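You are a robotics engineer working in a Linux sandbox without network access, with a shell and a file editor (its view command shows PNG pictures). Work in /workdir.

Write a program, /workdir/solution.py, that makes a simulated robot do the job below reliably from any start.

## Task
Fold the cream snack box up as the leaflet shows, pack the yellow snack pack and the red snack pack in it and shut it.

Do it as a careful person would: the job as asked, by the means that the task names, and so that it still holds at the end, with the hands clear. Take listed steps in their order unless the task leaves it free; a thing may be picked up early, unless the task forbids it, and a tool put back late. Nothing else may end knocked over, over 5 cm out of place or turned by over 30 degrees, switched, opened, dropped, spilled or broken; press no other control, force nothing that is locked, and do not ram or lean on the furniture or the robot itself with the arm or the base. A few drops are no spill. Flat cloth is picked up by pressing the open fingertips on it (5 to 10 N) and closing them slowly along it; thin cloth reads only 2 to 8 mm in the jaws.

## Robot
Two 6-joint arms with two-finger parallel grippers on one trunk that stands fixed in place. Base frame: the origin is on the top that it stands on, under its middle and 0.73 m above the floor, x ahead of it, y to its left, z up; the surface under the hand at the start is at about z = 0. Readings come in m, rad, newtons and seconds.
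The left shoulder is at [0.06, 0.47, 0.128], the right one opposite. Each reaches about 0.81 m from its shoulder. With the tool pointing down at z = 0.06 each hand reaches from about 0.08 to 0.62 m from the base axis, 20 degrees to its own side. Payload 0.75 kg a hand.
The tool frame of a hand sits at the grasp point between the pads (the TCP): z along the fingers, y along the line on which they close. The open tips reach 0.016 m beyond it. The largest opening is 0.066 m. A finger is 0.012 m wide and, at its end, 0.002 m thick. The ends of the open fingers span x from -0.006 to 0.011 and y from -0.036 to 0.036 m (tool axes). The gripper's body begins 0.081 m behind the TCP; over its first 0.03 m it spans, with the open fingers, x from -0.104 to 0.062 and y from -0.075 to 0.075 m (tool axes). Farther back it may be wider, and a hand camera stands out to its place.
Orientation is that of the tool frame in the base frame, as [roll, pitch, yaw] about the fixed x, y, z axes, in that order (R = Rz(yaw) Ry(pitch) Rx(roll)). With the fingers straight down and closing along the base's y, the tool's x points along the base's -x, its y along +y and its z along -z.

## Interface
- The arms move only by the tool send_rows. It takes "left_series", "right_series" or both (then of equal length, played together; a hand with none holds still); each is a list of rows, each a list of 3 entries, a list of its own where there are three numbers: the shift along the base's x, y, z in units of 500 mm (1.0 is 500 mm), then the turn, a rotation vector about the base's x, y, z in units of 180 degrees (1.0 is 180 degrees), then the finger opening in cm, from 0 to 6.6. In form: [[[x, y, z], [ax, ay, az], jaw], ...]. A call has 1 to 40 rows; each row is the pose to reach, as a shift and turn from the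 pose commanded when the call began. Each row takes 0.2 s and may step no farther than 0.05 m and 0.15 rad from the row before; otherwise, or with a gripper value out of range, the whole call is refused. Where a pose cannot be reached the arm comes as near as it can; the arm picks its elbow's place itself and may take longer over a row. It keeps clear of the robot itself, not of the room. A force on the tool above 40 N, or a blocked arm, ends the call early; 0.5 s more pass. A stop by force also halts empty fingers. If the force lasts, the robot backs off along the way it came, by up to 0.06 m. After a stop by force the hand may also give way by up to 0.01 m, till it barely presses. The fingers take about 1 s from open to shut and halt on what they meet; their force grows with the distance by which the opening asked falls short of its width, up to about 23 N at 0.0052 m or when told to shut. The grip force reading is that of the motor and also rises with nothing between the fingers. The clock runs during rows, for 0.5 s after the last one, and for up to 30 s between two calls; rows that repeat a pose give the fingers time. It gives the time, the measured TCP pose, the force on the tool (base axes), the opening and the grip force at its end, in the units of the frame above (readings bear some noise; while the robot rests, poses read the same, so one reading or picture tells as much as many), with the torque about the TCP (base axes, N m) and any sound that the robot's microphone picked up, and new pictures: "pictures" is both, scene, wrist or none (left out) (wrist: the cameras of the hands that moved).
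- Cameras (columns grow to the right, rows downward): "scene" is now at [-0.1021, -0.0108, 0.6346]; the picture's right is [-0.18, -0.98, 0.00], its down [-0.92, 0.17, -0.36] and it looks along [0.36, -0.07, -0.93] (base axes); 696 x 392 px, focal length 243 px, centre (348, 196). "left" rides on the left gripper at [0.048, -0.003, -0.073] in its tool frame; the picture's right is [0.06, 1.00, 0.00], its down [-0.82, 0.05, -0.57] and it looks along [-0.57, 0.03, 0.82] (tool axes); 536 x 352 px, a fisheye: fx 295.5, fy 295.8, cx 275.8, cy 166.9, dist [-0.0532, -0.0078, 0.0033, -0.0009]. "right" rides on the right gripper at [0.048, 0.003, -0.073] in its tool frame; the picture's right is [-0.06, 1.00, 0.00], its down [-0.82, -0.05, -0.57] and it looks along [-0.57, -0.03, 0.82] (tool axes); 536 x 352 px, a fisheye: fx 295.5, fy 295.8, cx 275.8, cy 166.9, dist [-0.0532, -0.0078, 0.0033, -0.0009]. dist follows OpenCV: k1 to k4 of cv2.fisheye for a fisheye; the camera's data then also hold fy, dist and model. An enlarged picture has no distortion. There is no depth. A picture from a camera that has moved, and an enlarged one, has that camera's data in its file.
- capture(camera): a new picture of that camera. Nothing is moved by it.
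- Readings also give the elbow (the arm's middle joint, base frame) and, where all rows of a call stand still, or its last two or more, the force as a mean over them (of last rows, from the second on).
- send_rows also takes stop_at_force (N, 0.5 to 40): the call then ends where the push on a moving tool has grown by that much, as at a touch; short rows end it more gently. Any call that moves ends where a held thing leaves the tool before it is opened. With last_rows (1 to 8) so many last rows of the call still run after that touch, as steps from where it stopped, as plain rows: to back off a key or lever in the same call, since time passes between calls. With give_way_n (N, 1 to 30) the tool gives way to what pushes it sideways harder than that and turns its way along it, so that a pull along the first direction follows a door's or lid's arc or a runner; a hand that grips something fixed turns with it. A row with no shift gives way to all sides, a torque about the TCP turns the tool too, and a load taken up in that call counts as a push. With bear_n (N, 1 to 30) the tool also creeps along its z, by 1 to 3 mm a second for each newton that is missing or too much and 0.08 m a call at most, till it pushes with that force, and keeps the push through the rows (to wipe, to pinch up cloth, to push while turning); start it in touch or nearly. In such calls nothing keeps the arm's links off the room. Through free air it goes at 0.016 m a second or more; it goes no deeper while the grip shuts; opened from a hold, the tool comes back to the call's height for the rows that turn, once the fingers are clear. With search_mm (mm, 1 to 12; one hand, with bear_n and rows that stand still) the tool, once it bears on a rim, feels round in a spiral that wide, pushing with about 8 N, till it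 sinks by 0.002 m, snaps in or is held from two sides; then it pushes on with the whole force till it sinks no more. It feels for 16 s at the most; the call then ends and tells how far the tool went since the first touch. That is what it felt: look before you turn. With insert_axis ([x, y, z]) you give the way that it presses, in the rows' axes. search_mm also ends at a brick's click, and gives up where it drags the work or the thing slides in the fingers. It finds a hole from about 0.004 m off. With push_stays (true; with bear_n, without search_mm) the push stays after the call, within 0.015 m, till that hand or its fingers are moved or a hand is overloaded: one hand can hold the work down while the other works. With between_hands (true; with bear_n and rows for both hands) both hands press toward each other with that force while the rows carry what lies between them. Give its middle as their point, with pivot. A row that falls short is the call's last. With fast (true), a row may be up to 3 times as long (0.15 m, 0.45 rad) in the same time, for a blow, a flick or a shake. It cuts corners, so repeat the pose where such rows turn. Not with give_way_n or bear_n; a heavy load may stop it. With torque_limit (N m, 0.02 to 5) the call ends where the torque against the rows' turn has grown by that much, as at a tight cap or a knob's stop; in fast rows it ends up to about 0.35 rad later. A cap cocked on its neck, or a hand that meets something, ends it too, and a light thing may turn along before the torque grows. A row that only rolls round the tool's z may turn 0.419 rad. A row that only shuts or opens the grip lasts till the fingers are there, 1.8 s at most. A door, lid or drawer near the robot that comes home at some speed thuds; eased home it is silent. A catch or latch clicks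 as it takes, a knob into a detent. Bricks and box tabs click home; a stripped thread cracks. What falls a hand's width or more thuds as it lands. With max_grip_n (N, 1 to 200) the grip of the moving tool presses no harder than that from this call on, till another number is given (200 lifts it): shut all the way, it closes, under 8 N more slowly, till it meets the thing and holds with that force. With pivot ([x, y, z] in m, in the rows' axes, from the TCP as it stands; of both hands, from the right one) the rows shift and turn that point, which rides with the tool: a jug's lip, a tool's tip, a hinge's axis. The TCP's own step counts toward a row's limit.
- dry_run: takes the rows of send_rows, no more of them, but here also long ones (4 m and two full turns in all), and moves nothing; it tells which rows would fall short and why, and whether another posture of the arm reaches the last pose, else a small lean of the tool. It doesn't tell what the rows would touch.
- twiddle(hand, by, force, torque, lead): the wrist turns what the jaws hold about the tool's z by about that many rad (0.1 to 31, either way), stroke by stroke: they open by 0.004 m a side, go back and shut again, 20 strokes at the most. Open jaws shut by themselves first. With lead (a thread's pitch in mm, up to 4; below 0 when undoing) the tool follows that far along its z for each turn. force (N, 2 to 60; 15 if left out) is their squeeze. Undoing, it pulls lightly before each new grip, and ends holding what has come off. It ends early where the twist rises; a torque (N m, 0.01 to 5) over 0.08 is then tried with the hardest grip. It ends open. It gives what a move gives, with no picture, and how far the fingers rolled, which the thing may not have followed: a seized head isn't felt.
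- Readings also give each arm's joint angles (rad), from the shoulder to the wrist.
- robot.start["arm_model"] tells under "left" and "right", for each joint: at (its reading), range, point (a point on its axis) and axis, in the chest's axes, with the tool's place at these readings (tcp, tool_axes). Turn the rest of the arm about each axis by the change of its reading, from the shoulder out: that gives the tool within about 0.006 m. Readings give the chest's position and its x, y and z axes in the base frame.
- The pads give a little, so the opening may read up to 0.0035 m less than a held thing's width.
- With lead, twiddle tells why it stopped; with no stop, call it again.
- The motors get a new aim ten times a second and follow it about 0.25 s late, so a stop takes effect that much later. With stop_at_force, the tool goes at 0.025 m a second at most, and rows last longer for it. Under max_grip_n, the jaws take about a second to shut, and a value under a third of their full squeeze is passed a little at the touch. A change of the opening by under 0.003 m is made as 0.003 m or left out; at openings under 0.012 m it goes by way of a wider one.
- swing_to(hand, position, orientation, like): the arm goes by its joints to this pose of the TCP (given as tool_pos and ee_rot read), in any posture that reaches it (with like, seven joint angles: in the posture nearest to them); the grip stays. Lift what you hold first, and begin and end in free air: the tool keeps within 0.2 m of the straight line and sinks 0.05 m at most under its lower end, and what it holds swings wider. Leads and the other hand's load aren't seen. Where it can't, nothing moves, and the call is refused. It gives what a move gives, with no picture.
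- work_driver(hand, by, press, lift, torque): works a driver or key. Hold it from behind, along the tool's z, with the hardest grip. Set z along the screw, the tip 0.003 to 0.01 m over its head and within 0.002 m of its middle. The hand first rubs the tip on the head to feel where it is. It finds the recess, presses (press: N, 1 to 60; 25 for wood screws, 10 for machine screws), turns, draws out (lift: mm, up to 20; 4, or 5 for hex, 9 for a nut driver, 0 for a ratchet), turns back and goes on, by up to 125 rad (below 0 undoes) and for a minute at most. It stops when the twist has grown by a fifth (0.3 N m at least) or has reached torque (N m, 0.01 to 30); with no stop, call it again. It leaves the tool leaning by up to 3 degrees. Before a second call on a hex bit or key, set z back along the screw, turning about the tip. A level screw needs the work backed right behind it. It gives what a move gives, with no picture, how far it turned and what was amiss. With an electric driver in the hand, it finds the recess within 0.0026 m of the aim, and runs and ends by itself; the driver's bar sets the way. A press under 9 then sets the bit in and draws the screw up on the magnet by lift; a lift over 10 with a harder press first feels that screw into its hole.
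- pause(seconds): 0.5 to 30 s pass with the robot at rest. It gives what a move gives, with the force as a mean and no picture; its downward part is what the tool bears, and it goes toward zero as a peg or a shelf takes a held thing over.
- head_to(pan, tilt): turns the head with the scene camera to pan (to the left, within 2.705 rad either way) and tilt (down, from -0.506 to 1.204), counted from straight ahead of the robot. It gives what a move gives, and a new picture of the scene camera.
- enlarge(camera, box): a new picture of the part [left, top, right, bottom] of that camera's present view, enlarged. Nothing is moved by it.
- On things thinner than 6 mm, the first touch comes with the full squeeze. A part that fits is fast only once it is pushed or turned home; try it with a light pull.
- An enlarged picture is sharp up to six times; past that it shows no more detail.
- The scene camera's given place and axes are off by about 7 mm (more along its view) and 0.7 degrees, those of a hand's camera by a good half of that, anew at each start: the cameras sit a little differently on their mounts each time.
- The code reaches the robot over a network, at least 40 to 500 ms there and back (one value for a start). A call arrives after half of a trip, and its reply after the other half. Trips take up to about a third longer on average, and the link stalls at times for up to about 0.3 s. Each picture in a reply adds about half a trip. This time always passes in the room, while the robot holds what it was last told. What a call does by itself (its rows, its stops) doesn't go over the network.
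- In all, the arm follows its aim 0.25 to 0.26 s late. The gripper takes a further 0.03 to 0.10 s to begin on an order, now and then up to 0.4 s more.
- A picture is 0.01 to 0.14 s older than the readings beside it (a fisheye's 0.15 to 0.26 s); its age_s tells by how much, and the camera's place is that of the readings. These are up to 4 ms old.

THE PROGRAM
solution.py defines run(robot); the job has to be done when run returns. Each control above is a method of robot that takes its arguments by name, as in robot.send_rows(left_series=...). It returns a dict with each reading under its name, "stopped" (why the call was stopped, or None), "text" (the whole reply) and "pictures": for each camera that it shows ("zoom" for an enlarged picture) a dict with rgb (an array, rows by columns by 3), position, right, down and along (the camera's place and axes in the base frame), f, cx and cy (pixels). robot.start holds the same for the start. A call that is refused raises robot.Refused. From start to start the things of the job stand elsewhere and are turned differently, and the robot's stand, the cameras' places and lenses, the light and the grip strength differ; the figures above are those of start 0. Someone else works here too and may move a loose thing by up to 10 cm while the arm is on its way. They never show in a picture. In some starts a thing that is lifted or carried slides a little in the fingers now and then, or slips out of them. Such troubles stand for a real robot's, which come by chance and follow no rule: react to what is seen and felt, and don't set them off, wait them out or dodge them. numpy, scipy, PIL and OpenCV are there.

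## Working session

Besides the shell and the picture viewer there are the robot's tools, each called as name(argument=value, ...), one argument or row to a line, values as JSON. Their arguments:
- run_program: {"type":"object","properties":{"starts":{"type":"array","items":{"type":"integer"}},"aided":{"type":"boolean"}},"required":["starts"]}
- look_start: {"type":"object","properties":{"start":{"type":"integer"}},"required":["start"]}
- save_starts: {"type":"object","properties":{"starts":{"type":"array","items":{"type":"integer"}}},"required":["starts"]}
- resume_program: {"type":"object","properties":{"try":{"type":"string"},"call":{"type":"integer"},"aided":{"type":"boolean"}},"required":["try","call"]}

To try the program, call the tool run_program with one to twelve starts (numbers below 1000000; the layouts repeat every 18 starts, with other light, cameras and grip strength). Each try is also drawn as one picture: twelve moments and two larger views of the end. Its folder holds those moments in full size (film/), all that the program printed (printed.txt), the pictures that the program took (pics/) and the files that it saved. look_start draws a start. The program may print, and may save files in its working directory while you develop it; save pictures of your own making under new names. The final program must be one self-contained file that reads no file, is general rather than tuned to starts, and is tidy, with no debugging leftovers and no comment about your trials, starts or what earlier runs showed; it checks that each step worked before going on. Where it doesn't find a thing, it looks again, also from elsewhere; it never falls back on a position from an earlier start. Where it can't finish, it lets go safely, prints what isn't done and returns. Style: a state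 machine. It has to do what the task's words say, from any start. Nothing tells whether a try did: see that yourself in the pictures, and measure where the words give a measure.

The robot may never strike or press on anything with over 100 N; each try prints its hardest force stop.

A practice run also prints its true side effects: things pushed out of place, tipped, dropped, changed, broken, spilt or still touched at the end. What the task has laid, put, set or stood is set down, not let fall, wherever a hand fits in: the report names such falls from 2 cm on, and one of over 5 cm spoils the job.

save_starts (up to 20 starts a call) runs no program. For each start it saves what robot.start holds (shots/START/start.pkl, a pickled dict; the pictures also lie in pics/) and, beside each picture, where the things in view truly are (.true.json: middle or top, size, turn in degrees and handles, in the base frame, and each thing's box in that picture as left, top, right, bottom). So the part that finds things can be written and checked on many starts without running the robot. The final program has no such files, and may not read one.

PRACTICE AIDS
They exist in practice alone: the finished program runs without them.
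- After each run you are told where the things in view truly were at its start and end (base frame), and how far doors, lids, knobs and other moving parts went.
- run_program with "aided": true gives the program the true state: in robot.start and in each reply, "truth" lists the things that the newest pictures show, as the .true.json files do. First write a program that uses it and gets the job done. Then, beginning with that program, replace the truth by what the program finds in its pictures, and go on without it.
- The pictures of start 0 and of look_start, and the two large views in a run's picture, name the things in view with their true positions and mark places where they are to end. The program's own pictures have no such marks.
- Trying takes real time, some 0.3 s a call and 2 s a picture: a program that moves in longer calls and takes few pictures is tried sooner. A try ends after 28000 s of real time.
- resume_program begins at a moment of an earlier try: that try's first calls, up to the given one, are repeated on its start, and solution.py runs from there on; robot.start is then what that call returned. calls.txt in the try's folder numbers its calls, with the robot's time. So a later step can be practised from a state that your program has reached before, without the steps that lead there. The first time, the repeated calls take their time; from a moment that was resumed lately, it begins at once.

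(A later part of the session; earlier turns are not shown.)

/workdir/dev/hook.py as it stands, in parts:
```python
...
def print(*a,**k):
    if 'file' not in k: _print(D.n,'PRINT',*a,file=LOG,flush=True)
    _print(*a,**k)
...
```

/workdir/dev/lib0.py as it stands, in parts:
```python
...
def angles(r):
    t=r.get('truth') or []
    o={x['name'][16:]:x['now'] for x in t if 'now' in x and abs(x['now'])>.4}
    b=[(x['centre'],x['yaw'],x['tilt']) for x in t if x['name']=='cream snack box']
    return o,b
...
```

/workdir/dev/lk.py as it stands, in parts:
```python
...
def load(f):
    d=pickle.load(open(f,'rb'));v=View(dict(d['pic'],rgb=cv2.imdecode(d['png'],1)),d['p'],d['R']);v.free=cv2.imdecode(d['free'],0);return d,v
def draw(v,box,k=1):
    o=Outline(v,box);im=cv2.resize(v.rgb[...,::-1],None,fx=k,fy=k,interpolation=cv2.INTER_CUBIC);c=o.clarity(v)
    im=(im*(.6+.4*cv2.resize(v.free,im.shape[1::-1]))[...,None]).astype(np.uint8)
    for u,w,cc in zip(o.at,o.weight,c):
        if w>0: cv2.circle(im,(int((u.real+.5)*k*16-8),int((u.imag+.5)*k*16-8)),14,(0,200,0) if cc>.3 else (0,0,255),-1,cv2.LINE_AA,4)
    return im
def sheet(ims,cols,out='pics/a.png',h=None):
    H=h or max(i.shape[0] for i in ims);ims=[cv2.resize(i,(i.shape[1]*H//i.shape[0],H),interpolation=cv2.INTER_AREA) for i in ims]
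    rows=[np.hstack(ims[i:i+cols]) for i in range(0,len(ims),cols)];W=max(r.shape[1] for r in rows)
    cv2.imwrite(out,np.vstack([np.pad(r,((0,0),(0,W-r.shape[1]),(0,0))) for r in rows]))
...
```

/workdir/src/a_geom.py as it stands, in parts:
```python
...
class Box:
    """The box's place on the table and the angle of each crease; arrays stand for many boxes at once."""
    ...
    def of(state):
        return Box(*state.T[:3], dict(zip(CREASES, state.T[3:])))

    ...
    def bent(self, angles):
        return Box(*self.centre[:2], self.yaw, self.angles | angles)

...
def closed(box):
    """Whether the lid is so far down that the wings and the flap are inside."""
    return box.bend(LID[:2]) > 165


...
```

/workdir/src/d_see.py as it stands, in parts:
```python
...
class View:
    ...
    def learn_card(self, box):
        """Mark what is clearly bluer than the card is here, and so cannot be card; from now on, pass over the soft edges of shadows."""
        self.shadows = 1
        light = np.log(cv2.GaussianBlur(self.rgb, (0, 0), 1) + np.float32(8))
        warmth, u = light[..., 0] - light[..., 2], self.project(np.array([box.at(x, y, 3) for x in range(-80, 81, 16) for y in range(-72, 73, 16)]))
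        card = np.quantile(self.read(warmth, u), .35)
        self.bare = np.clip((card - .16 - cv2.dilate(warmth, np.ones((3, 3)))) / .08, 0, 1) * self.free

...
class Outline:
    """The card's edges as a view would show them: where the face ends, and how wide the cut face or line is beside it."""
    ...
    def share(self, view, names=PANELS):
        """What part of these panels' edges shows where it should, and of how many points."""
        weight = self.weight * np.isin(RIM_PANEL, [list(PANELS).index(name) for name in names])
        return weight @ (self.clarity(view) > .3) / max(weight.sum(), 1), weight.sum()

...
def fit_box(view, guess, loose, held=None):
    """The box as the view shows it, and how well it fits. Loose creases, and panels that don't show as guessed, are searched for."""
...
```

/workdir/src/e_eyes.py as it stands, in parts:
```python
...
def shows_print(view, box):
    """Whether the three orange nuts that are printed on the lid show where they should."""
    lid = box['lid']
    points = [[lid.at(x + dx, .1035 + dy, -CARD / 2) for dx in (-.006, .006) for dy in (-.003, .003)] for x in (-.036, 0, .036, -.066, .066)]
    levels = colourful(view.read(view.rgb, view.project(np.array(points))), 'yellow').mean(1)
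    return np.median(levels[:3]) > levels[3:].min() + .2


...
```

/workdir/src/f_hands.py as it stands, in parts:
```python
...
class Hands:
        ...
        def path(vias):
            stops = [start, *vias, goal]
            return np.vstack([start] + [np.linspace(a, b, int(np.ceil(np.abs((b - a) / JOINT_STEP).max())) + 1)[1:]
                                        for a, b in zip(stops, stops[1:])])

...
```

```bash
cd /workdir; cat src/g_fold.py src/j_shift.py; cat mk.sh; cat dev/hook.py; cat dev/reg.py; cat /tmp/fo.py
```

```text
# ---------------------------------------------------------------- folding the tray

HOOK, WIDE = .05, .064
COUNTER = .4  # the part of a push that the holding hand pushes back


def rests_at(peak):
    """The angle to which a crease springs back."""
    return .63 * (peak - 14)


def walls(box):
    return [name for name in ('left side', 'right side') if box.angles[name] > 75] + ['front wall'] * bool(latched(box))


class Raise(Step):
    """Carry the free edge of a row of panels up and over through the key angles, with one finger of the open hand.

    The finger pushes across the last panel with a force that `pushes` gives by the whole bend, and at first
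    `edgewise` too, so that friction takes a low edge along. With `jam` it goes on where ears are in the way.
    """

    def __init__(self, world, names, keys, expected, pushes, edgewise, leans, hold=3, short=0., jam=0, step=5):
        super().__init__(world)
        self.names, self.expected, self.boxes = names, expected, self.through(names, keys, step)
        self.pushes, self.edgewise, self.hold, self.short, self.jam = pushes, edgewise, hold, short, jam
        last, (x, y) = names[-1], PANELS[names[-1]][2]
        self.outward, boxes = self.box.R @ [x, y, 0], spread_over(self.boxes, 4)
        forces = [self.force(box) for box in boxes[:-1]] + [boxes[-1][last].inner * max(jam, *pushes[1])]
        strokes = [(along, [Key(box[last].at(along, box[last].high[1] - .01) + self.outward * (gap - HOOK / 2), box, force=force)
                            for box, gap, force in zip(boxes, (.02, .008, .004, 0), forces)], *astride(self.outward, leans, leans[0]))
                   for along in ((0,) if names == FRONT else (-.04, 0, .04))]
        spots = (np.array([15, -15, -45]) * x, (-45, 0, 45)) if x else ((-35, 0, 35), np.array([30, -10, -50]) * y)
        self.roles = self.held(Role(strokes, HOOK, family(names[0])), *spots, (0, -10 * y), push=self.outward * edgewise * COUNTER)

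    def force(self, box):
        panel, bend = box[self.names[-1]], box.bend(self.names)
        return (panel.inner * np.interp(bend, *self.pushes) * np.interp(bend - self.box.bend(self.names), (0, 20), (.25, 1))
                - panel.out * np.interp(bend, (25, 45, 100), (self.edgewise, min(self.edgewise, 11), 0)))

    def play(self, lead, hold):
        pusher, outward, edge, last = lead.arm, self.outward, self.box[self.names[-1]], self.boxes[-1]
        tip, rise = finger(lead.R, HOOK, outward), np.zeros(3)
        first = np.clip(edge.at(0, edge.high[1] - self.short, -CARD / 2)[2], 0, 16 * MM)

        def way(box, load=1.):
            depth = np.interp(box.bend(self.names), (45, 75), (first, 16 * MM))
            return Way(behind_edge(box[self.names[-1]], lead.label, tip, outward, depth, self.short) + rise, force=self.force(box) * load)

        def push(ways):
            self.rig.move({pusher: ways, hold.arm: [Way(force=-Z * HOLD_FORCE - way.force * [COUNTER, COUNTER, 0]) for way in ways]}, step=None)

        low = first < 14 * MM
        start = way(self.box).p + outward * (10 if low else 18) * MM
        self.take_up(hold, pusher, Way(start, lead.R, HOOK).raised())
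        if low:
            rise = Z * self.press(pusher, start * [1, 1, 0], 6, tip)
        else:
            pusher.go(start)
        push([Way(way(self.box).p + outward * gap, force=self.force(self.box) * part - Z * 4 * low)
              for gap, part in ((5 * MM, .3), (0, .8), (0, 1))])
        self.note('hooked', pusher)
        for part in np.array_split(self.boxes, 2):
            push([way(box) for box in part])
            self.note('raise', pusher)
        if self.jam:
            goal = way(last)
            pusher.go(force=unit(goal.force) * self.jam)
            for _ in range(10):
                if (pusher.pose()[0] - goal.p) @ unit(goal.force) > 2 * MM:
                    break
                self.rig.call('pause', seconds=.5)
            pusher.move([goal])
        self.rig.call('pause', seconds=self.hold)
        self.note('held', pusher)
        push([way(last.bent({name: last.angles[name] * part for name in self.names}), load) for part, load in np.linspace((1, .6), (.45, 0), 10)])
        self.leave(pusher, hold.arm)


class ByWall(Step):
    """A step in which one hand pinches a standing wall and takes the tray through a row of poses."""

    def pinching(self, boxes, penalty):
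        """The role of that hand; `penalty` gives the cost of pinching at a point."""
        box, strokes = self.box, []
        for name, along in itertools.product(walls(box), (0, -.045, .045)):
            label, lean = (name, (along, .032, .0034 * (name == 'front wall'))), 90 - box.angles[name]
            tools, costs = astride(unit(-box[name].inner * [1, 1, 0]), (lean,), lean)
            strokes.append((label, self.keys(label, boxes), tools, costs + penalty(box[name].at(*label[1]), along)))
        touched = walls(box) + (['left front ear', 'right front ear'] + FRONT) * bool(latched(box))
        return Role(strokes, .02, touched, self.world.packed())

    def keys(self, label, boxes):
        name, grip = label
        return [Key(box[name].at(*grip), box, box.move('floor')[0] @ self.box.R.T) for box in boxes]

    def ways(self, lead, boxes):
        return [Way(key.p, key.turn @ lead.R) for key in self.keys(lead.label, boxes)]

    def over(self, lead):
        grip, = self.ways(lead, [self.box])
        return Way(grip.p, grip.R, .03)

    def pinch(self, lead):
        arm, grip = lead.arm, self.over(lead)
        arm.go(grip.p + Z * .025)
        arm.settle()
        arm.move([grip])
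        arm.go(width=0.)
        if not .5 * MM < arm.opening() < 16 * MM:
            raise Retry('the wall is not between the fingers')


class Tip(ByWall):
    """Start the fold of a wall that lies flat: hold it down and tip the tray up against it."""

    def __init__(self, world, name, angle):
        super().__init__(world)
        self.name, self.angle, self.expected = name, angle, {name: rests_at(angle - 4)}
        wall, y = self.box[name], 127 * PANELS[name][2][1]
        lead = self.pinching([self.box.tipped(name, t) for t in (0, 4, angle / 3, angle * 2 / 3, angle)] + [self.box.bent(self.expected)],
                             lambda p, _: (.07 / ((wall.origin - p) @ wall.out)) ** 4 / 2)
        self.roles = self.held(lead, (-25, 0, 25), (y,), (0, y), panels=family(name))

    def play(self, lead, hold):
        arm, rest = lead.arm, self.expected[self.name]

        def tip(start, end):
            angles = np.linspace(start, end, int(abs(end - start) / 3) + 2)[1:]
            arm.move(self.ways(lead, [self.box.tipped(self.name, t) for t in angles]), step=None, carrying=True)

        self.take_up(hold, arm, self.over(lead).raised())
        self.pinch(lead)
        tip(0, self.angle)
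        self.rig.call('pause', seconds=2)
        self.note('tipped', arm)
        tip(self.angle, rest)
        self.lift_off(hold.arm)
        tip(rest, 0)
        arm.go(width=.024)
        self.leave(arm)


class Ear(Step):
    """Carry an ear round its upright crease, pushing low with the pad of a finger so that the side stays as it stands."""

    def __init__(self, world, name, angle):
        super().__init__(world)
        self.name, self.angle, self.expected = name, angle, {name: rests_at(angle)}
        side, end, _ = name.split()
        self.outward, keys = unit(-self.box.bent({name: 0})[name].inner * [1, 1, 0]), []
        for t, gap in zip(np.linspace(self.box.angles[name], angle, 4), (.018, .008, .014, .02)):
            box, facing = self.box.bent({name: t}), self.facing(t)
            keys.append(Key(box[name].at(0, .042, -gap) * [1, 1, 0] + Z * .016 - facing @ self.outward * WIDE / 2, box, facing, box[name].inner * 4))
        tools, costs = astride(self.outward, (8, 16), 8, (-44, -32, -18, -10, 0, 10, 18, 32, 44))
        skids = crowding(.5 - tools[..., 2] @ self.box.bent({name: 0})[name].out, .35) * 2  # fingers that point at the ear's end slip off it
        self.roles = self.held(Role([(None, keys, tools, costs + skids)], WIDE, [name, f'{side} side']),
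                               np.array([20, -15, -50]) * SIDES[side], np.array([-40, 5, 50]) * (1 if end == 'front' else -1), weight=.05)

    def facing(self, angle):
        """The turn with which the hand follows the ear, as long as a push on its upper edge would wedge it fast."""
        return turn(Z, np.sign(self.box[self.name].along[2]) * np.clip(angle, -10, 55))

    def play(self, lead, hold):
        pusher, name, now = lead.arm, self.name, self.box.angles[self.name]

        def way(angle, force):
            panel, R = self.box.bent({name: angle})[name], self.facing(angle) @ lead.R
            tip, slant = finger(R, WIDE, self.facing(angle) @ self.outward), R[:, 2] @ panel.out / -R[2, 2]
            p = behind_face(panel, -np.sign(panel.along[2]) * 13 * MM, np.clip(.042 + .014 * slant, .03, .05), tip)
            return Way(p + Z * max(0, 11 * MM + sole(tip) - p[2]), R, WIDE, panel.inner * force)

        start = way(now, 0)
        start.p = start.p - self.box[name].inner * 12 * MM
        self.take_up(hold, pusher, start.raised())
        pusher.move([start])
        pusher.move([way(t, np.interp(t, (now, now + 20, self.angle + 1), (0, 1.5, 4.5))) for t in np.linspace(now, self.angle, 24)], step=None)
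        self.rig.call('pause', seconds=5)
        self.note('held', pusher)
        pusher.move([way(t, 0) for t in np.linspace(self.angle, 60, 10)], step=None)
        self.leave(pusher, hold.arm)


class Roll(Step):
    """Push the inner wall over with one finger, catch the front wall with the other, and pinch till the tabs click."""

    expected = LATCHED

    def __init__(self, world):
        super().__init__(world)
        self.outward, now = -self.box.R @ Y, [0, self.box.angles['wall top'], self.box.angles['inner wall']]
        self.boxes = self.through(FRONT, np.maximum([(91, 20, 18), (90, 75, 20), (90, 90, 30), (90, 90, 62)], now), 8)
        self.leans = [turn(self.box.R @ X, np.interp(box.bend(FRONT), (185, 212, 240), (18, 0, -17))) for box in self.boxes]
        keys = [Key(box['inner wall'].at(0, .032, -.004) + lean @ self.outward * half, box, lean)
                for box, lean, half in zip(spread_over(self.boxes, 4), spread_over(self.leans, 4), (.042, .028, .022, .016))]
        keys.append(Key(self.box.at(0, -83, 14), self.box.bent(self.expected), turn(self.box.R @ X, -10)))
        self.roles = self.held(Role([(None, keys, *astride(self.outward))], .04, FRONT + ['left front ear', 'right front ear', 'floor']),
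                               (-40, 0, 40), (20, 55), (0, 40))

    def play(self, lead, hold):
        pusher, upright, outward, ways = lead.arm, lead.R, self.outward, []
        for box, lean in zip(self.boxes, self.leans):
            R, inner, bend, width = lean @ upright, box['inner wall'], box.bend(FRONT), .056
            reach = np.interp(bend, (190, 240), (.035, .041))
            for _ in range(3 if bend > 170 else 0):
                p = behind_face(inner, 0, reach, finger(R, width, -outward))
                width -= short_of(box['front wall'], p, finger(R, width, outward))
            width = min(.056, width + np.interp(bend, (170, 200), (.016, 0)))
            force = inner.inner * np.interp(bend, (90, 140, 185, 205), (1, 6, 7, 0)) - Z * np.interp(bend, (185, 205, 245), (0, 8, 11))
            ways.append(Way(behind_face(inner, 0, reach, finger(R, width, -outward)), R, width, force))
        start = ways[0].p + outward * 12 * MM
        self.take_up(hold, pusher, Way(start, ways[0].R, .056).raised())
        pusher.go(start)
        pusher.move(ways, step=None)
        self.note('roll', pusher)
        pusher.settle()
        clicks, pusher.bias = self.rig.clicks, np.zeros(6)
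        pusher.go(pusher.pose()[0], force=-Z * 3)
        self.note('eased', pusher)
        pusher.go(width=0.)
        self.rig.call('pause', seconds=1)
        self.note('pinch', pusher)
        for lean in 10, 15:
            if self.rig.clicks == clicks:
                pusher.go(pusher.pose()[0] + outward * 2 * MM, upright, force=-Z * 3)
                pusher.go(pusher.pose()[0], force=-Z * 12)
                pusher.go(pusher.pose()[0], turn(self.box.R @ X, -lean) @ upright, force=-Z * 10)
                self.note('rocked', pusher)
        pusher.go(force=np.zeros(3), width=.03)
        self.leave(pusher, hold.arm)


# ---------------------------------------------------------------- shifting the box to where the hands get at it

EASY, HARD, HOPELESS = .9, 2.5, 12  # costs of a step


class Drag(Step):
    """Slide the box with a fingertip on each of two panels that lie flat."""

    def __init__(self, world, goal):
        super().__init__(world)
        self.goal, boxes = goal, [self.box.toward(goal, t) for t in (0, .5, 1)]
        flat = [name for name in PANELS if self.box.corners([name])[:, 2].max() < 5 * MM]
        spots = [(x, y) for name, ys in (('inner wall', [-168]), ('floor', [-45, 45]), ('lid', [170, 230])) if name in flat
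                 for y in ys for x in (-50, 50)]
        strokes = [(spot, [Key(box.at(*spot, 3), box, force=-Z * 7) for box in boxes], *POKERS) for spot in spots]
        self.roles = [Role(strokes, 0., flat, meets=[(k, k) for k in range(len(boxes) + 1)])] * 2

    @staticmethod
    def jointly(lead, helper):
        return .1 * (150 / (np.hypot(*np.subtract(lead, helper)) + 1)) ** 2

    def play(self, *parts):
        self.reach({arm: Way(self.box.at(*spot, 3), R).raised() for arm, spot, R, _ in parts})
        self.world.confirm()
        n, ways = int(max(np.linalg.norm(self.goal.at(*spot) - self.box.at(*spot)) for _, spot, *_ in parts) / .008) + 3, {}
        for arm, spot, *_ in parts:
            self.press(arm, self.box.at(*spot, 3), 7)
            shifts = [self.box.toward(self.goal, t).at(*spot) - self.box.at(*spot) for t in np.linspace(0, 1, n)]
            ways[arm] = [Way(arm.p + b, force=arm.force + unit(b - a + Z * 1e-9) * 4) for a, b in zip(shifts, shifts[1:])]
        self.rig.move(ways, step=None)
        self.world.box = self.goal
        self.rig.move({arm: [Way(arm.pose()[0], force=-Z * 5), Way(force=np.zeros(3)), Way(arm.pose()[0] + Z * .01)] for arm in ways})
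        self.leave(*ways)


class Carry(ByWall):
    """Slide the box by one of its walls."""

    def __init__(self, world, goal):
        super().__init__(world)
        self.goal = goal
        self.roles = self.pinching(self.slide(5), lambda _, along: 2 * abs(along)),

    def slide(self, count):
        return [self.box.toward(self.goal, t) for t in np.linspace(0, 1, count)]

    def play(self, lead):
        arm = lead.arm
        self.reach({arm: self.over(lead).raised()})
        self.world.confirm()
        self.pinch(lead)
        self.world.box = self.goal
        arm.move(self.ways(lead, self.slide(16)[1:]), carrying=True)
        arm.settle()
        arm.go(width=.024)
        self.leave(arm)


def box_gap(world, boxes, R, t):
    """The least gap round the box in these states, were it turned and shifted; flat card passes under the robot."""
    points = np.vstack([box.rim()[0][::4] for box in boxes])
    points = points[np.unique((points / .004).round(), axis=0, return_index=True)[1]]
    at = points @ np.swapaxes(R, -1, -2) + t[..., None, :]
    return np.minimum(distance(at, world.but(*world.packed())).min(-1), from_robot(at[..., points[:, 2] > 6 * MM, :]).min(-1, initial=1) - 4 * MM)


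def site_cost(step, R, t):
    """What it costs to have the box there during the step: what is worked on has to lie on the table."""
    lead = step.roles[0]
    low = step.box.corners(['floor', *lead.touched, *step.expected])
    at = low[low[:, 2] < .02] @ np.swapaxes(R, -1, -2) + t[..., None, :]
    return crowding(box_gap(step.world, lead.boxes, R, t), .02) + crowding(step.world.on_table(at).min(-1))


def shifts_for(step, cost, later):
    """Places to which the box can slide and at which the step would cost clearly less, with their totals, best first.

    A place counts for more where the later steps can be done as well.
    """
    world, box, found = step.world, step.box, []
    floor = min(box_gap(world, [box], np.eye(3), np.zeros(3)), 8 * MM) - 2 * MM

    def weigh(candidates, best):
        turns = wrap(candidates[:, 2] - box.yaw)
        R = about(2, turns)
        t = candidates * [1, 1, 0] - R @ box.centre
        fixed = .35 + np.linalg.norm(candidates[:, :2] - box.centre[:2], axis=1) + .1 * np.abs(turns) + site_cost(step, R, t)
        good = []
        for i in np.argsort(fixed):
            bound, goal = min(best + .6, cost) - fixed[i], box.placed(*candidates[i])
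            more, parts = step.cast(R[i], t[i], bound) if bound > 0 else (0, None)
            if parts and box_gap(world, [box.toward(goal, part) for part in np.linspace(.1, 1, 8)], np.eye(3), np.zeros(3)) > floor:
                best = min(best, fixed[i] + more)
                good.append((fixed[i] + more, i))
        for total, i in sorted(good)[:120]:
            for k, other in enumerate(later):
                room_left = EASY - site_cost(other, R[i], t[i])
                total -= .85 ** k * (room_left - other.cast(R[i], t[i], room_left)[0] if room_left > 0 else 0)
            found.append((total, tuple(candidates[i])))
        return best

    least = weigh(places(np.arange(.07, .3, .025), np.arange(-.3, .31, .025), box.yaw + np.radians(np.arange(-105, 106, 15))), cost)
    if found:
        weigh(around(np.array(min(found)[1]), .01, 1, .1), least)
    return [(total, box.placed(*place)) for total, place in sorted(found)]
#!/bin/bash
# mk.sh 'python lines' [snapshot file]
cd /workdir; cat src/[a-y]_*.py dev/hook.py > solution.py; echo "$1" >> solution.py
[ -n "$2" ] && echo "D.snap='$(base64 -w0 $2)'" >> solution.py
python -c "import ast;ast.parse(open('solution.py').read())"


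# ---- dev hook: logs truth against estimates, keeps snapshots
import traceback as _tb, time as _t, pickle as _p, base64 as _b
np.set_printoptions(precision=1,suppress=True,linewidth=200)
LOG=open('log.txt','w');T0=_t.time()
def log(*a): print(*a,file=LOG,flush=True)
SHORT={'left side':'LS','right side':'RS','left front ear':'LF','right front ear':'RF','left back ear':'LB','right back ear':'RB','front wall':'F','wall top':'T','inner wall':'I','back wall':'B','lid':'L','lid flap':'P','left lid wing':'LW','right lid wing':'RW'}
class D: n=0;time={};T={};A={};fresh={};shown={};notes=();snap=None;until=None;gauge=None;job=None;quiet=False;steps=0
def _truth(r):
    for x in r.get('truth',[]):
        D.T[x['name']]=x
        if 'now' in x: D.A[x['name'][16:]]=D.fresh[x['name'][16:]]=x['now']
_call=Rig.call
def _counted(s,name,**k):
    t=_t.time()
    try: r=_call(s,name,**k)
    except Retry: D.n+=1;raise
    D.time[name]=D.time.get(name,0)+_t.time()-t
    D.n+=1
    if name in('capture','enlarge','head_to'): _truth(r)
    if r.get('stopped'): log('!!',D.n,r['stopped'][:110],'<',*[f.name+str(f.lineno) for f in _tb.extract_stack()[-6:-2] if f.name not in('move','go','_snapped','work')])
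    for l in r['text'].split('\n'):
        if 'click' in l or 'out of reach' in l or 'thud' in l: log('TEXT',D.n,l[:110])
    return r
Rig.call=_counted
def _peek(w):
    if D.T: w.rig.call('capture',camera='scene')
def _leave(s,*arms):
    s.lift_off(*arms)
    if arms and getattr(s,'expected',None): D.fresh={};_peek(s.world)
    s.park()
Hands.leave=_leave
def _state(w):
    b=D.T.get('cream snack box');o=[]
    for k in SHORT:
        e=w.box.angles[k];t=D.fresh.get(k);v=e if t is None else t
        if abs(v-D.shown.get(k,0))>1.5 or (t is not None and abs(e-t)>3.5):
            o.append(SHORT[k]+('%.0f?'%e if t is None else '%.0f'%t+('(%.0f)'%e if abs(e-t)>2 else '')));D.shown[k]=v
    o.append('@%d,%d,%d'%(*w.box.centre[:2]*1e3,np.degrees(wrap(w.box.yaw))))
    if b: o.append('e%d,%d,%.1f'%(*((w.box.centre-b['centre'])[:2]*1e3).round(),np.degrees(wrap(w.box.yaw-np.radians(b['yaw']))))+(' tilt%d'%b['tilt'] if b['tilt']>1 else ''))
    return ' '.join(o)
_look=World.look;_fit=fit_box;FITS=[]
def fit_box(view,guess,loose,held=None):
    b=_fit(view,guess,loose,held);FITS.append((view,guess,loose,b));return b
def _logged(w,expected=None,*more,_look=lambda w,e:_look(w)):
    FITS.clear();t=_t.time();before=w.box;spots=dict(w.spots);expected=expected or dict(w.pending)
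    try: _look(w,expected,*more)
    finally:
        t=_t.time()-t;n=D.n;v=FITS[-1][0]
        log(n,'  look',_state(w),'%.2f'%Outline(v,w.box).share(v)[0],'x%d'%len(FITS) if len(FITS)>2 else '',*['%s moved'%k for k in spots if w.spots[k] is not spots[k]])
        _p.dump(dict(pic={k:x for k,x in v.picture.items() if k!='rgb'},png=cv2.imencode('.png',v.rgb)[1],p=v.p,R=v.R,free=cv2.imencode('.png',v.free)[1],before=before.state(),expected=expected,est=w.box.state(),T=dict(D.T),fresh=dict(D.fresh),A=dict(D.A),t=t),open('look%04d.pkl'%n,'wb'));D.fresh={}
World.look=_logged
_follow=World.follow
World.follow=lambda w,g,l:_logged(w,{k:g.angles[k] for k in l},g,l,_look=lambda w,e,g,l:_follow(w,g,l))
def _note(s,tag,a):
    if tag.split()[0] in D.notes or type(s).__name__ in D.notes:
        p=a.pose()[0];R=s.box.R.T;D.fresh={};x=''
        if D.T and getattr(s,'expected',None):
            _peek(s.world);x=' '.join('%s%.0f'%(SHORT[k],D.fresh[k]) for k in s.expected if k in D.fresh)
        log(D.n,'   ',tag,a.side[0],R@(p-s.box.centre)*1e3,'e',R@(p-a.p)*1e3,'F',R@-a.felt(),'w%.0f'%(a.opening()*1e3),x)
Hands.note=_note
def _told(s,name,step,cost,parts,shift):
    nm=type(step).__name__+' '+SHORT.get(name,name)
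    if shift: g=shift[0].goal;nm='%s for %s to %d,%d,%d'%(type(shift[0]).__name__,nm,*g.centre[:2]*1e3,np.degrees(wrap(g.yaw)));parts=shift[1]
    log(D.n,nm,'%.1f'%cost,*['%s%s'%(p.arm.side[0],np.round(step.box.R.T@p.R[:,2]*10).astype(int)[:2]) for p in parts or []])
Job.told=_told
def _snap(j):
    w=j.world
    return dict(n=D.n,state=j.state,shifts=j.shifts,last=None,tries={(k[0].__name__,k[1]):v for k,v in j.tries.items()},box=w.box.state(),things=w.things,spots=w.spots,edges=w.edges,mount=w.mount,A=D.A,
      arms=[{k:v for k,v in vars(a).items() if k!='rig'} for a in j.rig.arms])
_work=Job.work
def _snapped(j):
    _p.dump(_snap(j),open('snap%04d.pkl'%D.n,'wb'));D.steps+=1
    if D.until and D.until(j): log('UNTIL');return 'done'
    return _work(j)
Job.work=_snapped
_sight=World.sight;_cal=calibrate;SI=[]
def _sighted(w,arm):
    r=_sight(w,arm);SI.append((arm.side,r));_p.dump(SI,open('sights.pkl','wb'));return r
World.sight=_sighted
MISS={}
def calibrate(arm,sights):
    m=_cal(arm,sights);MISS[arm.side]=m;return m
_calib=Job.calibrate
def _calibrated(j):
    r=_calib(j)
    if r!='calibrate':
        for a in j.rig.arms: log('  cal',a.side[0],len(j.visited[a.side]),'off',np.degrees(a.offset),'shift',a.shift*1e3,'cam',a.mount[:3]*1e3,'miss',MISS[a.side].mean().round(1),MISS[a.side].max().round(1))
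    return r
Job.calibrate=_calibrated
_survey=Job.survey
def _surveyed(j):
    r=_survey(j);w=j.world;o=[]
    for k,n in(('box leaflet','leaflet'),('small board','board'),('red snack pack','red'),('yellow snack pack','yellow')):
        c=w.spots[n]*[1,1,0] if n in w.spots else w.things[n][0][0] if n in w.things else None
        o.append(n[0]+(' none' if c is None else '%d,%d'%(*c[:2]*1e3,)+('e%d'%(np.linalg.norm((c-D.T[k]['centre'])[:2])*1e3) if k in D.T else '')))
    log(D.n,'survey',_state(w),*o,'edges',[round(e[1],2) for e in w.edges[1:]]);return r
Job.survey=_surveyed
_print=print
def print(*a,**k):
    if 'file' not in k: _print(D.n,'PRINT',*a,file=LOG,flush=True)
    _print(*a,**k)
_init=Job.__init__
def _resumed(j,world):
    _init(j,world);D.job=j;_truth(j.rig.robot.start)
    if D.snap:
        s=_p.loads(_b.b64decode(D.snap));w=world;D.n=s['n'];D.A=s['A'];j.state=s['state'];j.shifts=s['shifts'];j.tries.update({(globals()[k[0]],k[1]):v for k,v in s['tries'].items()})
        w.box=Box.of(s['box']);w.things,w.spots,w.edges,w.mount=s['things'],s['spots'],s['edges'],s['mount'];D.shown=dict(w.box.angles)
        for a,v in zip(j.rig.arms,s['arms']): vars(a).update(v)
        w.look()
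Job.__init__=_resumed
_run=run
def run(robot):
    try: _run(robot)
    finally:
        if D.job and D.T and D.job.world.box:
            log('END',D.job.state,' '.join('%s%.0f'%(SHORT[k],D.A[k]) for k in SHORT if k in D.A))
        log('took %.0fs, %d calls, clock %.0f'%(_t.time()-T0,D.n,D.job.rig.reply['clock']),{k:int(v) for k,v in D.time.items()})
# regression over saved looks: prints only errors
import sys;sys.path.insert(0,'dev')
from lk import *
for run in sys.argv[1:]:
    run,*rng=run.split(':');prev={};o=[];t0=time.time();n=0
    for f in sorted(glob.glob(run+'/look*.pkl')):
        d,v=load(f);k=int(f[-8:-4]);before=Box.of(d['before']).bent(prev);prev=dict(d['A']);e=d['expected'] or {}
        if rng and not int(rng[0])<=k<=int(rng[1]): continue
        v.learn_card(before);n+=1
        fits,sc=zip(*[fit_box(v,g,e) for g in [before]+[before.bent(e)]*bool(e)]);sc=[s-200*(closed(b) and not shows_print(v,b)) for b,s in zip(fits,sc)];b=fits[np.argmax(sc)];T=d['fresh']
        err=['%s%.0f(%.0f)'%(SHORT[c],T[c],b.angles[c]) for c in T if abs(T[c]-b.angles[c])>4.5 and c not in FRONT[1:]]
        if all(c in T for c in FRONT[1:]) and abs(sum(T[c]-b.angles[c] for c in FRONT[1:]))>6: err.append('TI%.0f(%.0f)'%(sum(T[c] for c in FRONT[1:]),b.bend(FRONT[1:])))
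        sh=Outline(v,b).share(v)[0];amb=len(fits)>1 and np.abs(fits[0].state()-fits[1].state()).max()>10
        if err or sh<.75 or amb and abs(sc[0]-sc[1])<8: o.append('%d: %s s%.2f%s'%(k,' '.join(err),sh,' d%.0f'%(sc[1]-sc[0]) if amb else ''))
    print(run[5:],'%.1fs'%((time.time()-t0)/max(n,1)),' | '.join(o),flush=True)
import sys;sys.path.insert(0,'dev')
from lk import *
ims=[]
for f in sys.argv[1:]:
    d,v=load('runs/'+f.replace(':','/look')+'.pkl');w=World(None);w.wide=lambda:None;w.zoom=lambda *a:v;t=time.time();b=Box.of(d['before']);e=d['expected']
    g=b.bent(e|{'back wall':90})
    if e['lid']==48: g=g.placed(*b.at(0,-10)[:2],b.yaw)
    w.follow(g,LID[1:]);o=w.box;T=d['fresh']
    print(f,'L%.0f(%.0f) P%.0f(%.0f)'%(T.get('lid',0),o.angles['lid'],T.get('lid flap',0),o.angles['lid flap']),'share %.2f'%Outline(v,o).share(v)[0],(o.centre-g.centre)@g.R*1e3,'%.0f %.0fs'%(np.degrees(o.yaw-g.yaw),time.time()-t));ims.append(draw(v,o))
sheet(ims,4,h=230)
```

```bash
cd /workdir; export OMP_NUM_THREADS=1 OPENBLAS_NUM_THREADS=1; (python dev/reg.py runs/082_start16:900:2000 runs/082_start31:1000:2000 runs/082_start4:980:2000 runs/082_start23:820:2000 runs/080_start7:800:900 2>&1 | tail -20) & (timeout 500 python dev/smoke.py 14 2>&1 | tail -8); wait; cat dev/lk.py; cat dev/plan.py
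```

```text
[3.8>120,200,-7] Rarl0.1 RaRSl0.1 Rall0.1 RaLSl0.2 EaRBl0.2 [3.6>194,150,-37] EaLBl0.2 EaRFr0.2 EaLFl0.3 RaLS2l0.2 RaRS2l0.2 [5.8>145,135,-112] TiFr0.1 RaFl0.1 RoFl0.4 TiBl0.0 RaBr0.8 TwLWl0.0 [8.7>184,85,-52] CrLWl0.1 [12.0>184,0,-91] TwRWr0.0 CrRWr0.1 [12.0>169,85,-46] TwPl0.1 Payr0.0 Parr0.7 ShLl0.4 PrLr0.0 done sim 1101
082_start16 2.2s 915: L46(90) RW92(102) s0.40 | 953: P91(68) s0.76 d-49
082_start31 3.5s 1011: L43(87) RW91(84) P68(86) B90(67) RB90(84) s0.36 | 1047: P91(78) s0.84 d-10 | 1053: LW94(89) s0.56 | 1058: LW94(89) s0.58 | 1064: LW94(89) s0.58 | 1069: LW94(89) s0.59 | 1074: LW94(89) s0.59 | 1080: LW94(89) s0.56
082_start4 5.0s 1008: P84(72) B84(80) s0.72 | 1045: RW102(89) LW102(89) s0.82
082_start23 5.8s 884: RW103(89) LW103(89) s0.86 d12 | 887: LW103(89) s0.84
080_start7 6.4s 847: RW102(88) B86(92) RB90(102) s0.54 d-242 | 853: P-2(4) s0.85 | 877: B87(92) P13(62) L47(97) s0.28 d-40 | 880: L47(55) s0.80 d-57
import pickle,glob,sys,time
exec(''.join(open(f).read() for f in sorted(glob.glob('src/[a-e]_*.py'))))
np.set_printoptions(precision=1,suppress=True,linewidth=200)
SHORT={'left side':'LS','right side':'RS','left front ear':'LF','right front ear':'RF','left back ear':'LB','right back ear':'RB','front wall':'F','wall top':'T','inner wall':'I','back wall':'B','lid':'L','lid flap':'P','left lid wing':'LW','right lid wing':'RW'}
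def load(f):
    d=pickle.load(open(f,'rb'));v=View(dict(d['pic'],rgb=cv2.imdecode(d['png'],1)),d['p'],d['R']);v.free=cv2.imdecode(d['free'],0);return d,v
def draw(v,box,k=1):
    o=Outline(v,box);im=cv2.resize(v.rgb[...,::-1],None,fx=k,fy=k,interpolation=cv2.INTER_CUBIC);c=o.clarity(v)
    im=(im*(.6+.4*cv2.resize(v.free,im.shape[1::-1]))[...,None]).astype(np.uint8)
    for u,w,cc in zip(o.at,o.weight,c):
        if w>0: cv2.circle(im,(int((u.real+.5)*k*16-8),int((u.imag+.5)*k*16-8)),14,(0,200,0) if cc>.3 else (0,0,255),-1,cv2.LINE_AA,4)
    return im
def sheet(ims,cols,out='pics/a.png',h=None):
    H=h or max(i.shape[0] for i in ims);ims=[cv2.resize(i,(i.shape[1]*H//i.shape[0],H),interpolation=cv2.INTER_AREA) for i in ims]
    rows=[np.hstack(ims[i:i+cols]) for i in range(0,len(ims),cols)];W=max(r.shape[1] for r in rows)
    cv2.imwrite(out,np.vstack([np.pad(r,((0,0),(0,W-r.shape[1]),(0,0))) for r in rows]))
if __name__=='__main__':
    ims=[]
    for f in sys.argv[2:]:
        d,v=load(f);ims.append(draw(v,Box.of(d['est'])));print(f[-8:-4],v.rgb.shape,'%.1fs'%d['t'],end=' ')
    sheet(ims,int(sys.argv[1]))
# offline: plan the whole job on a layout with expected outcomes
import glob,json,sys,time,pickle
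exec(''.join(open(f).read() for f in sorted(glob.glob('src/[a-y]_*.py'))))
np.set_printoptions(precision=1,suppress=True,linewidth=200)
SHORT={'left side':'LS','right side':'RS','left front ear':'LF','right front ear':'RF','left back ear':'LB','right back ear':'RB','front wall':'F','wall top':'T','inner wall':'I','back wall':'B','lid':'L','lid flap':'P','left lid wing':'LW','right lid wing':'RW','left side again':'LS2','right side again':'RS2'}
def truth(n):
    T={}
    for f in glob.glob(f'shots/{n}/pics/*.true.json'):
        d=json.load(open(f));d=d if isinstance(d,list) else d.get('things',d)
        for t in d: T[t['name']]=t
    for f in glob.glob(f'runs/074_start{n}/data.pkl'): T.update(pickle.load(open(f,'rb'))['T'])
    return T
class FA:
    def __init__(s,side): s.side=side;s.offset=np.zeros(6);s.shift=np.zeros(3);s.tried=[]
class FR:
    def __init__(s): s.left,s.right=s.arms=FA('left'),FA('right')
    other=Rig.other
    def call(s,*a,**k): pass
EDGE={5:.329,8:.397,14:.339}
def world_of(n):
    T=truth(n);w=World(FR());b=T['cream snack box'];w.box=Box(*b['centre'][:2],np.radians(b['yaw']));w.things={}
    for k,nm in(('box leaflet','leaflet'),('small board','board')):
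        if k in T: w.things[nm]=solids_of(nm,np.r_[T[k]['centre'][:2],np.radians(T[k]['yaw'])])
    for c in COLOURS:
        t=T.get(c+' snack pack') or T['small board'];w.things[c]=[(np.r_[t['centre'][:2],.02],about(2,np.radians(t['yaw'])),PACK/2)]
    if n in EDGE: w.edges.append((X,EDGE[n]))
    w.find_pack=lambda c:None;w.look=lambda *a,**k:None
    return w
def fake(s,*parts):
    w=s.world
    if hasattr(s,'goal'):
        for c in w.packed(): p,R,z=w.things[c][0];Q=s.goal.R@w.box.R.T;w.things[c]=[(s.goal.centre+Q@(p-w.box.centre),Q@R,z)]
        w.box=s.goal
    elif isinstance(s,Pack): w.things[s.colour]=[(w.box.at(parts[0].label[0],10,14),w.box.R,PACK/2)]
    else:
        e=dict(s.expected)
        if isinstance(s,Ear): n=s.name.split()[0]+' side';e[n]=w.box.angles[n]-3
        w.box=w.box.bent(e)
for c in Tip,Raise,Ear,Roll,Twist,Crimp,Pack,Shut,PressShut,Drag,Carry: c.play=fake
def told(s,name,step,cost,parts,shift):
    if shift: g=shift[0].goal;print('[%.1f>%d,%d,%d]'%(cost,*g.centre[:2]*1e3,np.degrees(g.yaw)),end=' ',flush=True)
    else: print('%s%s%s%.1f'%(type(step).__name__[:2],SHORT.get(name,name[0]),parts[0].arm.side[0] if parts else '?',cost),end=' ',flush=True)
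Job.told=told
if __name__=='__main__':
  for n in map(int,sys.argv[1:]):
    w=world_of(n);j=Job(w);j.state='sides';t=time.time();print(n,'%d,%d,%d'%(*w.box.centre[:2]*1e3,np.degrees(w.box.yaw)),end=': ')
    try: j.run()
    except GiveUp as e: print('GIVEUP',e,end=' ')
    print('%.0fs'%(time.time()-t))
```

```bash
cd /workdir; export OMP_NUM_THREADS=1 OPENBLAS_NUM_THREADS=1; cat > /tmp/cl.py <<'E'
import sys;sys.path.insert(0,'dev')
from lk import *
ims=[]
for f in sys.argv[1:]:
    d,v=load('runs/'+f.replace(':','/look')+'.pkl');b=Box.of(d['before']);e=d['expected'] or {};v.learn_card(b)
    fits=[fit_box(v,g,e) for g in [b]+[b.bent(e)]*bool(e)];ok=[(x,s) for x,s in fits if not closed(x) or shows_print(v,x)]
    o=max(ok or fits,key=lambda x:x[1])[0];T=d['A']
    print(f,len(ok),'B%.0f(%.0f) L%.0f(%.0f)'%(T.get('back wall',0),o.angles['back wall'],T.get('lid',0),o.angles['lid']),'share %.2f'%Outline(v,o).share(v)[0],'old est share %.2f'%Outline(v,Box.of(d['est'])).share(v)[0],shows_print(v,o));ims.append(draw(v,o,2))
sheet(ims,3,h=380)
E
ls runs/082_start31/look10* runs/082_start16/look09* runs/082_start4/look10* runs/082_start23/look08*| tr '\n' ' '; python /tmp/cl.py 082_start31:1047 082_start31:1053 082_start31:1080 082_start16:0953 082_start4:1045 082_start23:0887
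```

```text
runs/082_start16/look0915.pkl runs/082_start16/look0922.pkl runs/082_start16/look0953.pkl runs/082_start16/look0958.pkl runs/082_start16/look0963.pkl runs/082_start16/look0968.pkl runs/082_start16/look0973.pkl runs/082_start16/look0978.pkl runs/082_start16/look0983.pkl runs/082_start16/look0988.pkl runs/082_start16/look0993.pkl runs/082_start16/look0998.pkl runs/082_start23/look0803.pkl runs/082_start23/look0830.pkl runs/082_start23/look0853.pkl runs/082_start23/look0860.pkl runs/082_start23/look0884.pkl runs/082_start23/look0887.pkl runs/082_start31/look1011.pkl runs/082_start31/look1018.pkl runs/082_start31/look1047.pkl runs/082_start31/look1053.pkl runs/082_start31/look1058.pkl runs/082_start31/look1064.pkl runs/082_start31/look1069.pkl runs/082_start31/look1074.pkl runs/082_start31/look1080.pkl runs/082_start4/look1000.pkl runs/082_start4/look1008.pkl runs/082_start4/look1032.pkl runs/082_start4/look1037.pkl runs/082_start4/look1045.pkl runs/082_start4/look1048.pkl 082_start31:1047 2 B87(88) L86(86) share 0.83 old est share 0.53 True
082_start31:1053 0 B87(88) L86(93) share 0.56 old est share 0.52 False
082_start31:1080 0 B87(88) L86(91) share 0.56 old est share 0.60 False
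082_start16:0953 2 B87(78) L86(96) share 0.61 old est share 0.06 True
082_start4:1045 2 B88(88) L94(96) share 0.82 old est share 0.81 True
082_start23:0887 2 B88(88) L92(92) share 0.84 old est share 0.78 True
```

View /workdir/pics/a.png

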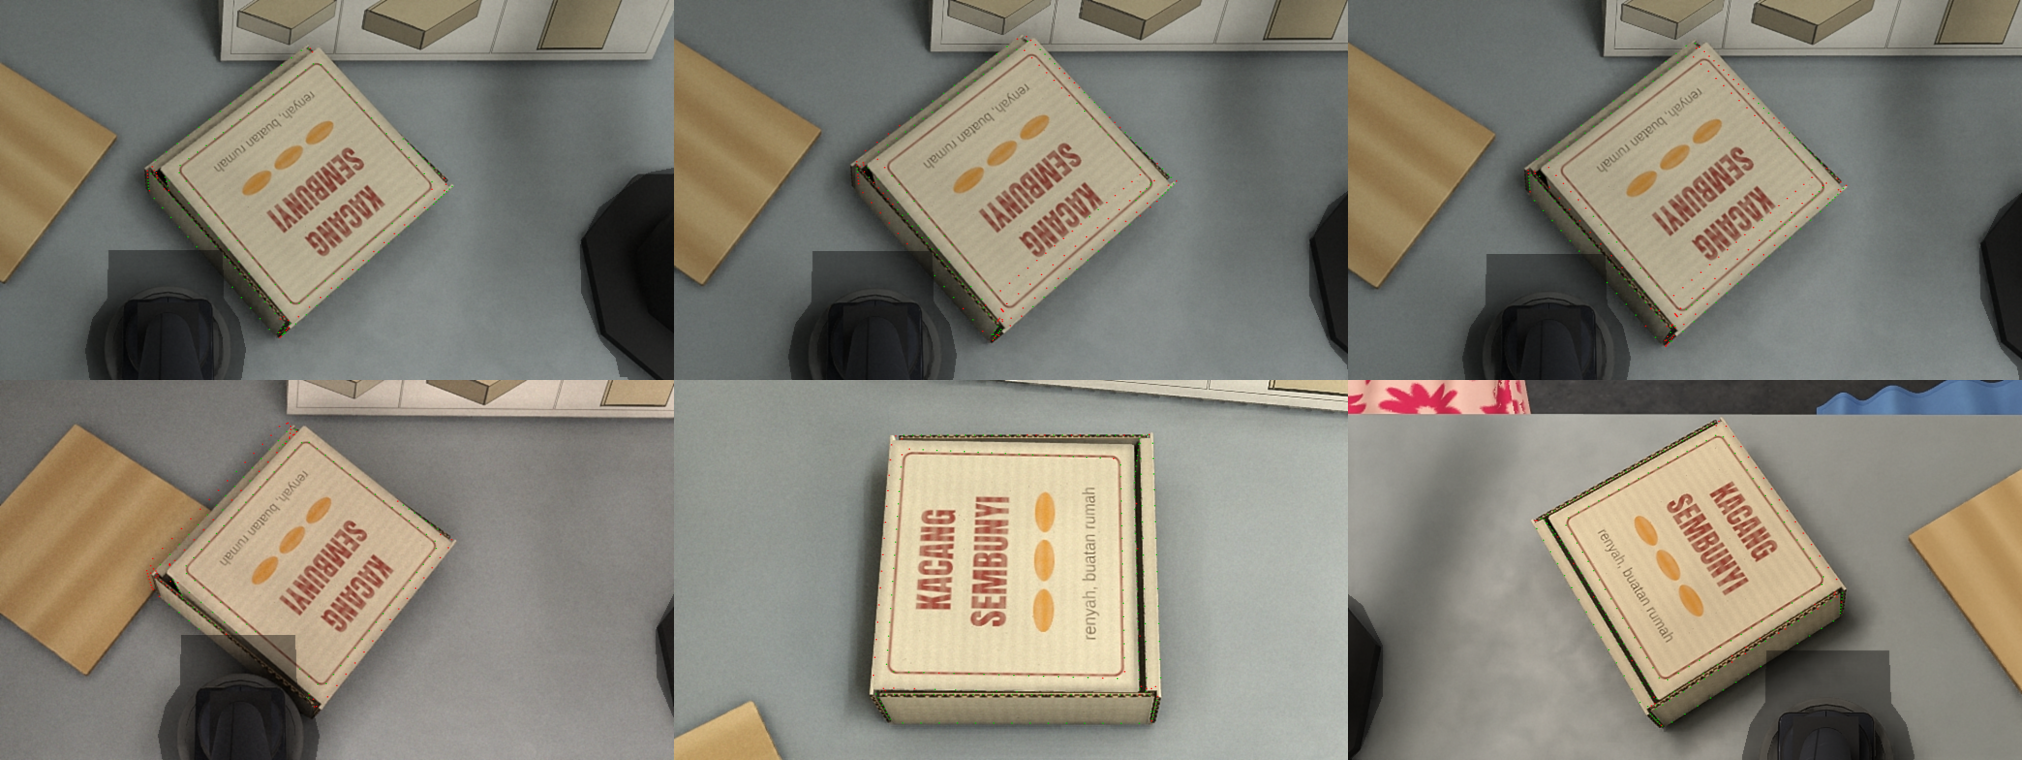

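```bash
cd /workdir; export OMP_NUM_THREADS=1 OPENBLAS_NUM_THREADS=1; (timeout 560 python dev/plan.py 9 10 1 > /tmp/p1.txt 2>&1 &) ; timeout 560 python dev/plan.py 11 17 16 > /tmp/p2.txt 2>&1; sleep 5; cat /tmp/p1.txt /tmp/p2.txt
```

```text
9 115,-201,-167: Ralr0.2 RaLSr0.1 [1.7>155,-164,-212] Rarr0.1 RaRSr0.1 EaLBr0.1 EaRBr0.1 EaRFl0.2 EaLFr0.5 RaRS2r0.1 RaLS2r0.1 [157.3>130,-149,-247] TiFr0.1 RaFl0.4 RoFl0.4 TiBl0.2 RaBr0.7 [12.0>159,-64,-217] TwLWr0.1 [6.8>205,-84,-178] TwRWr0.0 [12.0>134,-134,-73] CrLWl0.3 [12.0>180,-149,1] CrRWl0.4 [12.0>130,-124,-49] TwPl0.2 Payl0.2 [1.7>169,-64,-28] Parl0.0 ShLl0.4 PrLr0.0 50s
10 60,-191,-177: Ralr0.1 RaLSl0.3 [15.0>159,-149,-212] Rarr0.2 RaRSr0.2 EaLBr0.1 EaRBr0.1 EaRFl0.2 EaLFr0.6 RaLS2r0.1 RaRS2r0.1 [106.6>130,-139,-242] TiFr0.0 RaFl0.3 RoFl0.3 TiBl0.5 RaBr0.4 [12.0>184,-64,-221] TwLWr0.1 [12.0>180,-14,-192] TwRWr0.3 [1.9>219,-189,-291] CrLWr0.7 [12.0>219,-109,-351] CrRWl0.7 [12.0>145,-99,-396] TwPl0.2 Payl0.5 [4.6>194,-9,-336] Parl0.0 ShLl0.7 PrLr0.0 52s
1 104,-173,162: Ralr0.1 RaLSr0.2 [61.4>194,-114,162] Rarr0.1 RaRSr0.1 EaLBr0.1 EaRBr0.1 EaRFl0.1 EaLFr0.2 RaLS2r0.1 RaRS2r0.1 [34.7>180,-64,137] TiFr0.1 RaFl0.1 RoFl0.1 TiBl0.2 [2.7>194,-84,137] RaBr0.1 TwLWr0.0 [6.0>145,-99,242] TwRWr0.1 CrRWr0.1 [12.0>184,25,302] CrLWl0.3 TwPl0.3 Payl0.0 Parl0.9 [2.1>219,15,362] ShLl0.1 PrLr0.0 71s
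11 90,-181,164: Ralr0.1 RaLSl0.2 [60.6>180,-164,149] Rarr0.1 RaRSr0.1 EaLBr0.1 EaRBr0.1 EaRFl0.2 EaLFr0.3 RaLS2r0.1 RaRS2l0.1 [110.6>155,-134,113] TiFr0.0 RaFl0.3 RoFl0.2 TiBl0.1 RaBr0.8 [12.0>180,-74,152] TwLWr0.1 TwRWr0.4 [2.0>145,-124,242] CrRWr0.2 [12.0>169,-114,287] CrLWl0.1 [14.2>184,-99,317] TwPl0.2 Payl0.0 [1.6>209,-89,362] Parl0.1 ShLl0.1 PrLr0.0 55s
17 115,-244,145: [5.8>169,-174,154] Ralr0.1 RaLSr0.1 Rarr0.1 RaRSr0.1 EaLBr0.1 EaRBr0.1 EaRFl0.3 EaLFr0.4 RaLS2r0.1 RaRS2r0.1 [75.9>134,-149,109] TiFr0.1 RaFl0.3 RoFl0.4 TiBl0.1 RaBr0.9 [12.0>184,-74,154] TwLWr0.2 TwRWr0.3 [2.0>145,-114,244] CrRWr0.1 [12.0>80,-224,274] CrLWl0.1 [3.1>194,-139,319] TwPl0.4 Payl0.0 [12.0>194,-124,349] Parl0.0 ShLl0.2 PrLr0.0 89s
16 82,-209,178: Ralr0.2 RaLSl0.2 [2.4>155,-214,168] Rarr0.2 RaRSr0.2 EaLBr0.1 EaRBr0.7 [2.3>80,-164,114] EaRFl0.1 [2.3>70,-184,105] EaLFr0.9 RaRS2l0.1 RaLS2r0.2 TiFr0.2 RaFl0.3 [5.6>180,-74,144] RoFl0.5 TiBl0.2 RaBr0.5 TwLWr0.0 [2.1>184,-59,189] TwRWr0.1 [12.0>134,-139,285] CrLWl0.1 [12.0>155,-189,360] CrRWl0.3 [12.3>130,-124,315] TwPl0.2 Payl0.4 [12.0>145,-89,330] Parl0.0 ShLl0.0 PrLr0.0 57s
```

```bash
cd /workdir; export OMP_NUM_THREADS=1 OPENBLAS_NUM_THREADS=1; cp -r src old/src_083; ./mk.sh "D.notes=('tipped','Crimp','Pack','Shut')"; (nohup nice python dev/plan.py 0 2 3 4 5 6 7 8 12 13 14 15 > /tmp/p3.txt 2>&1 &)
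```

```text
(no output)
```

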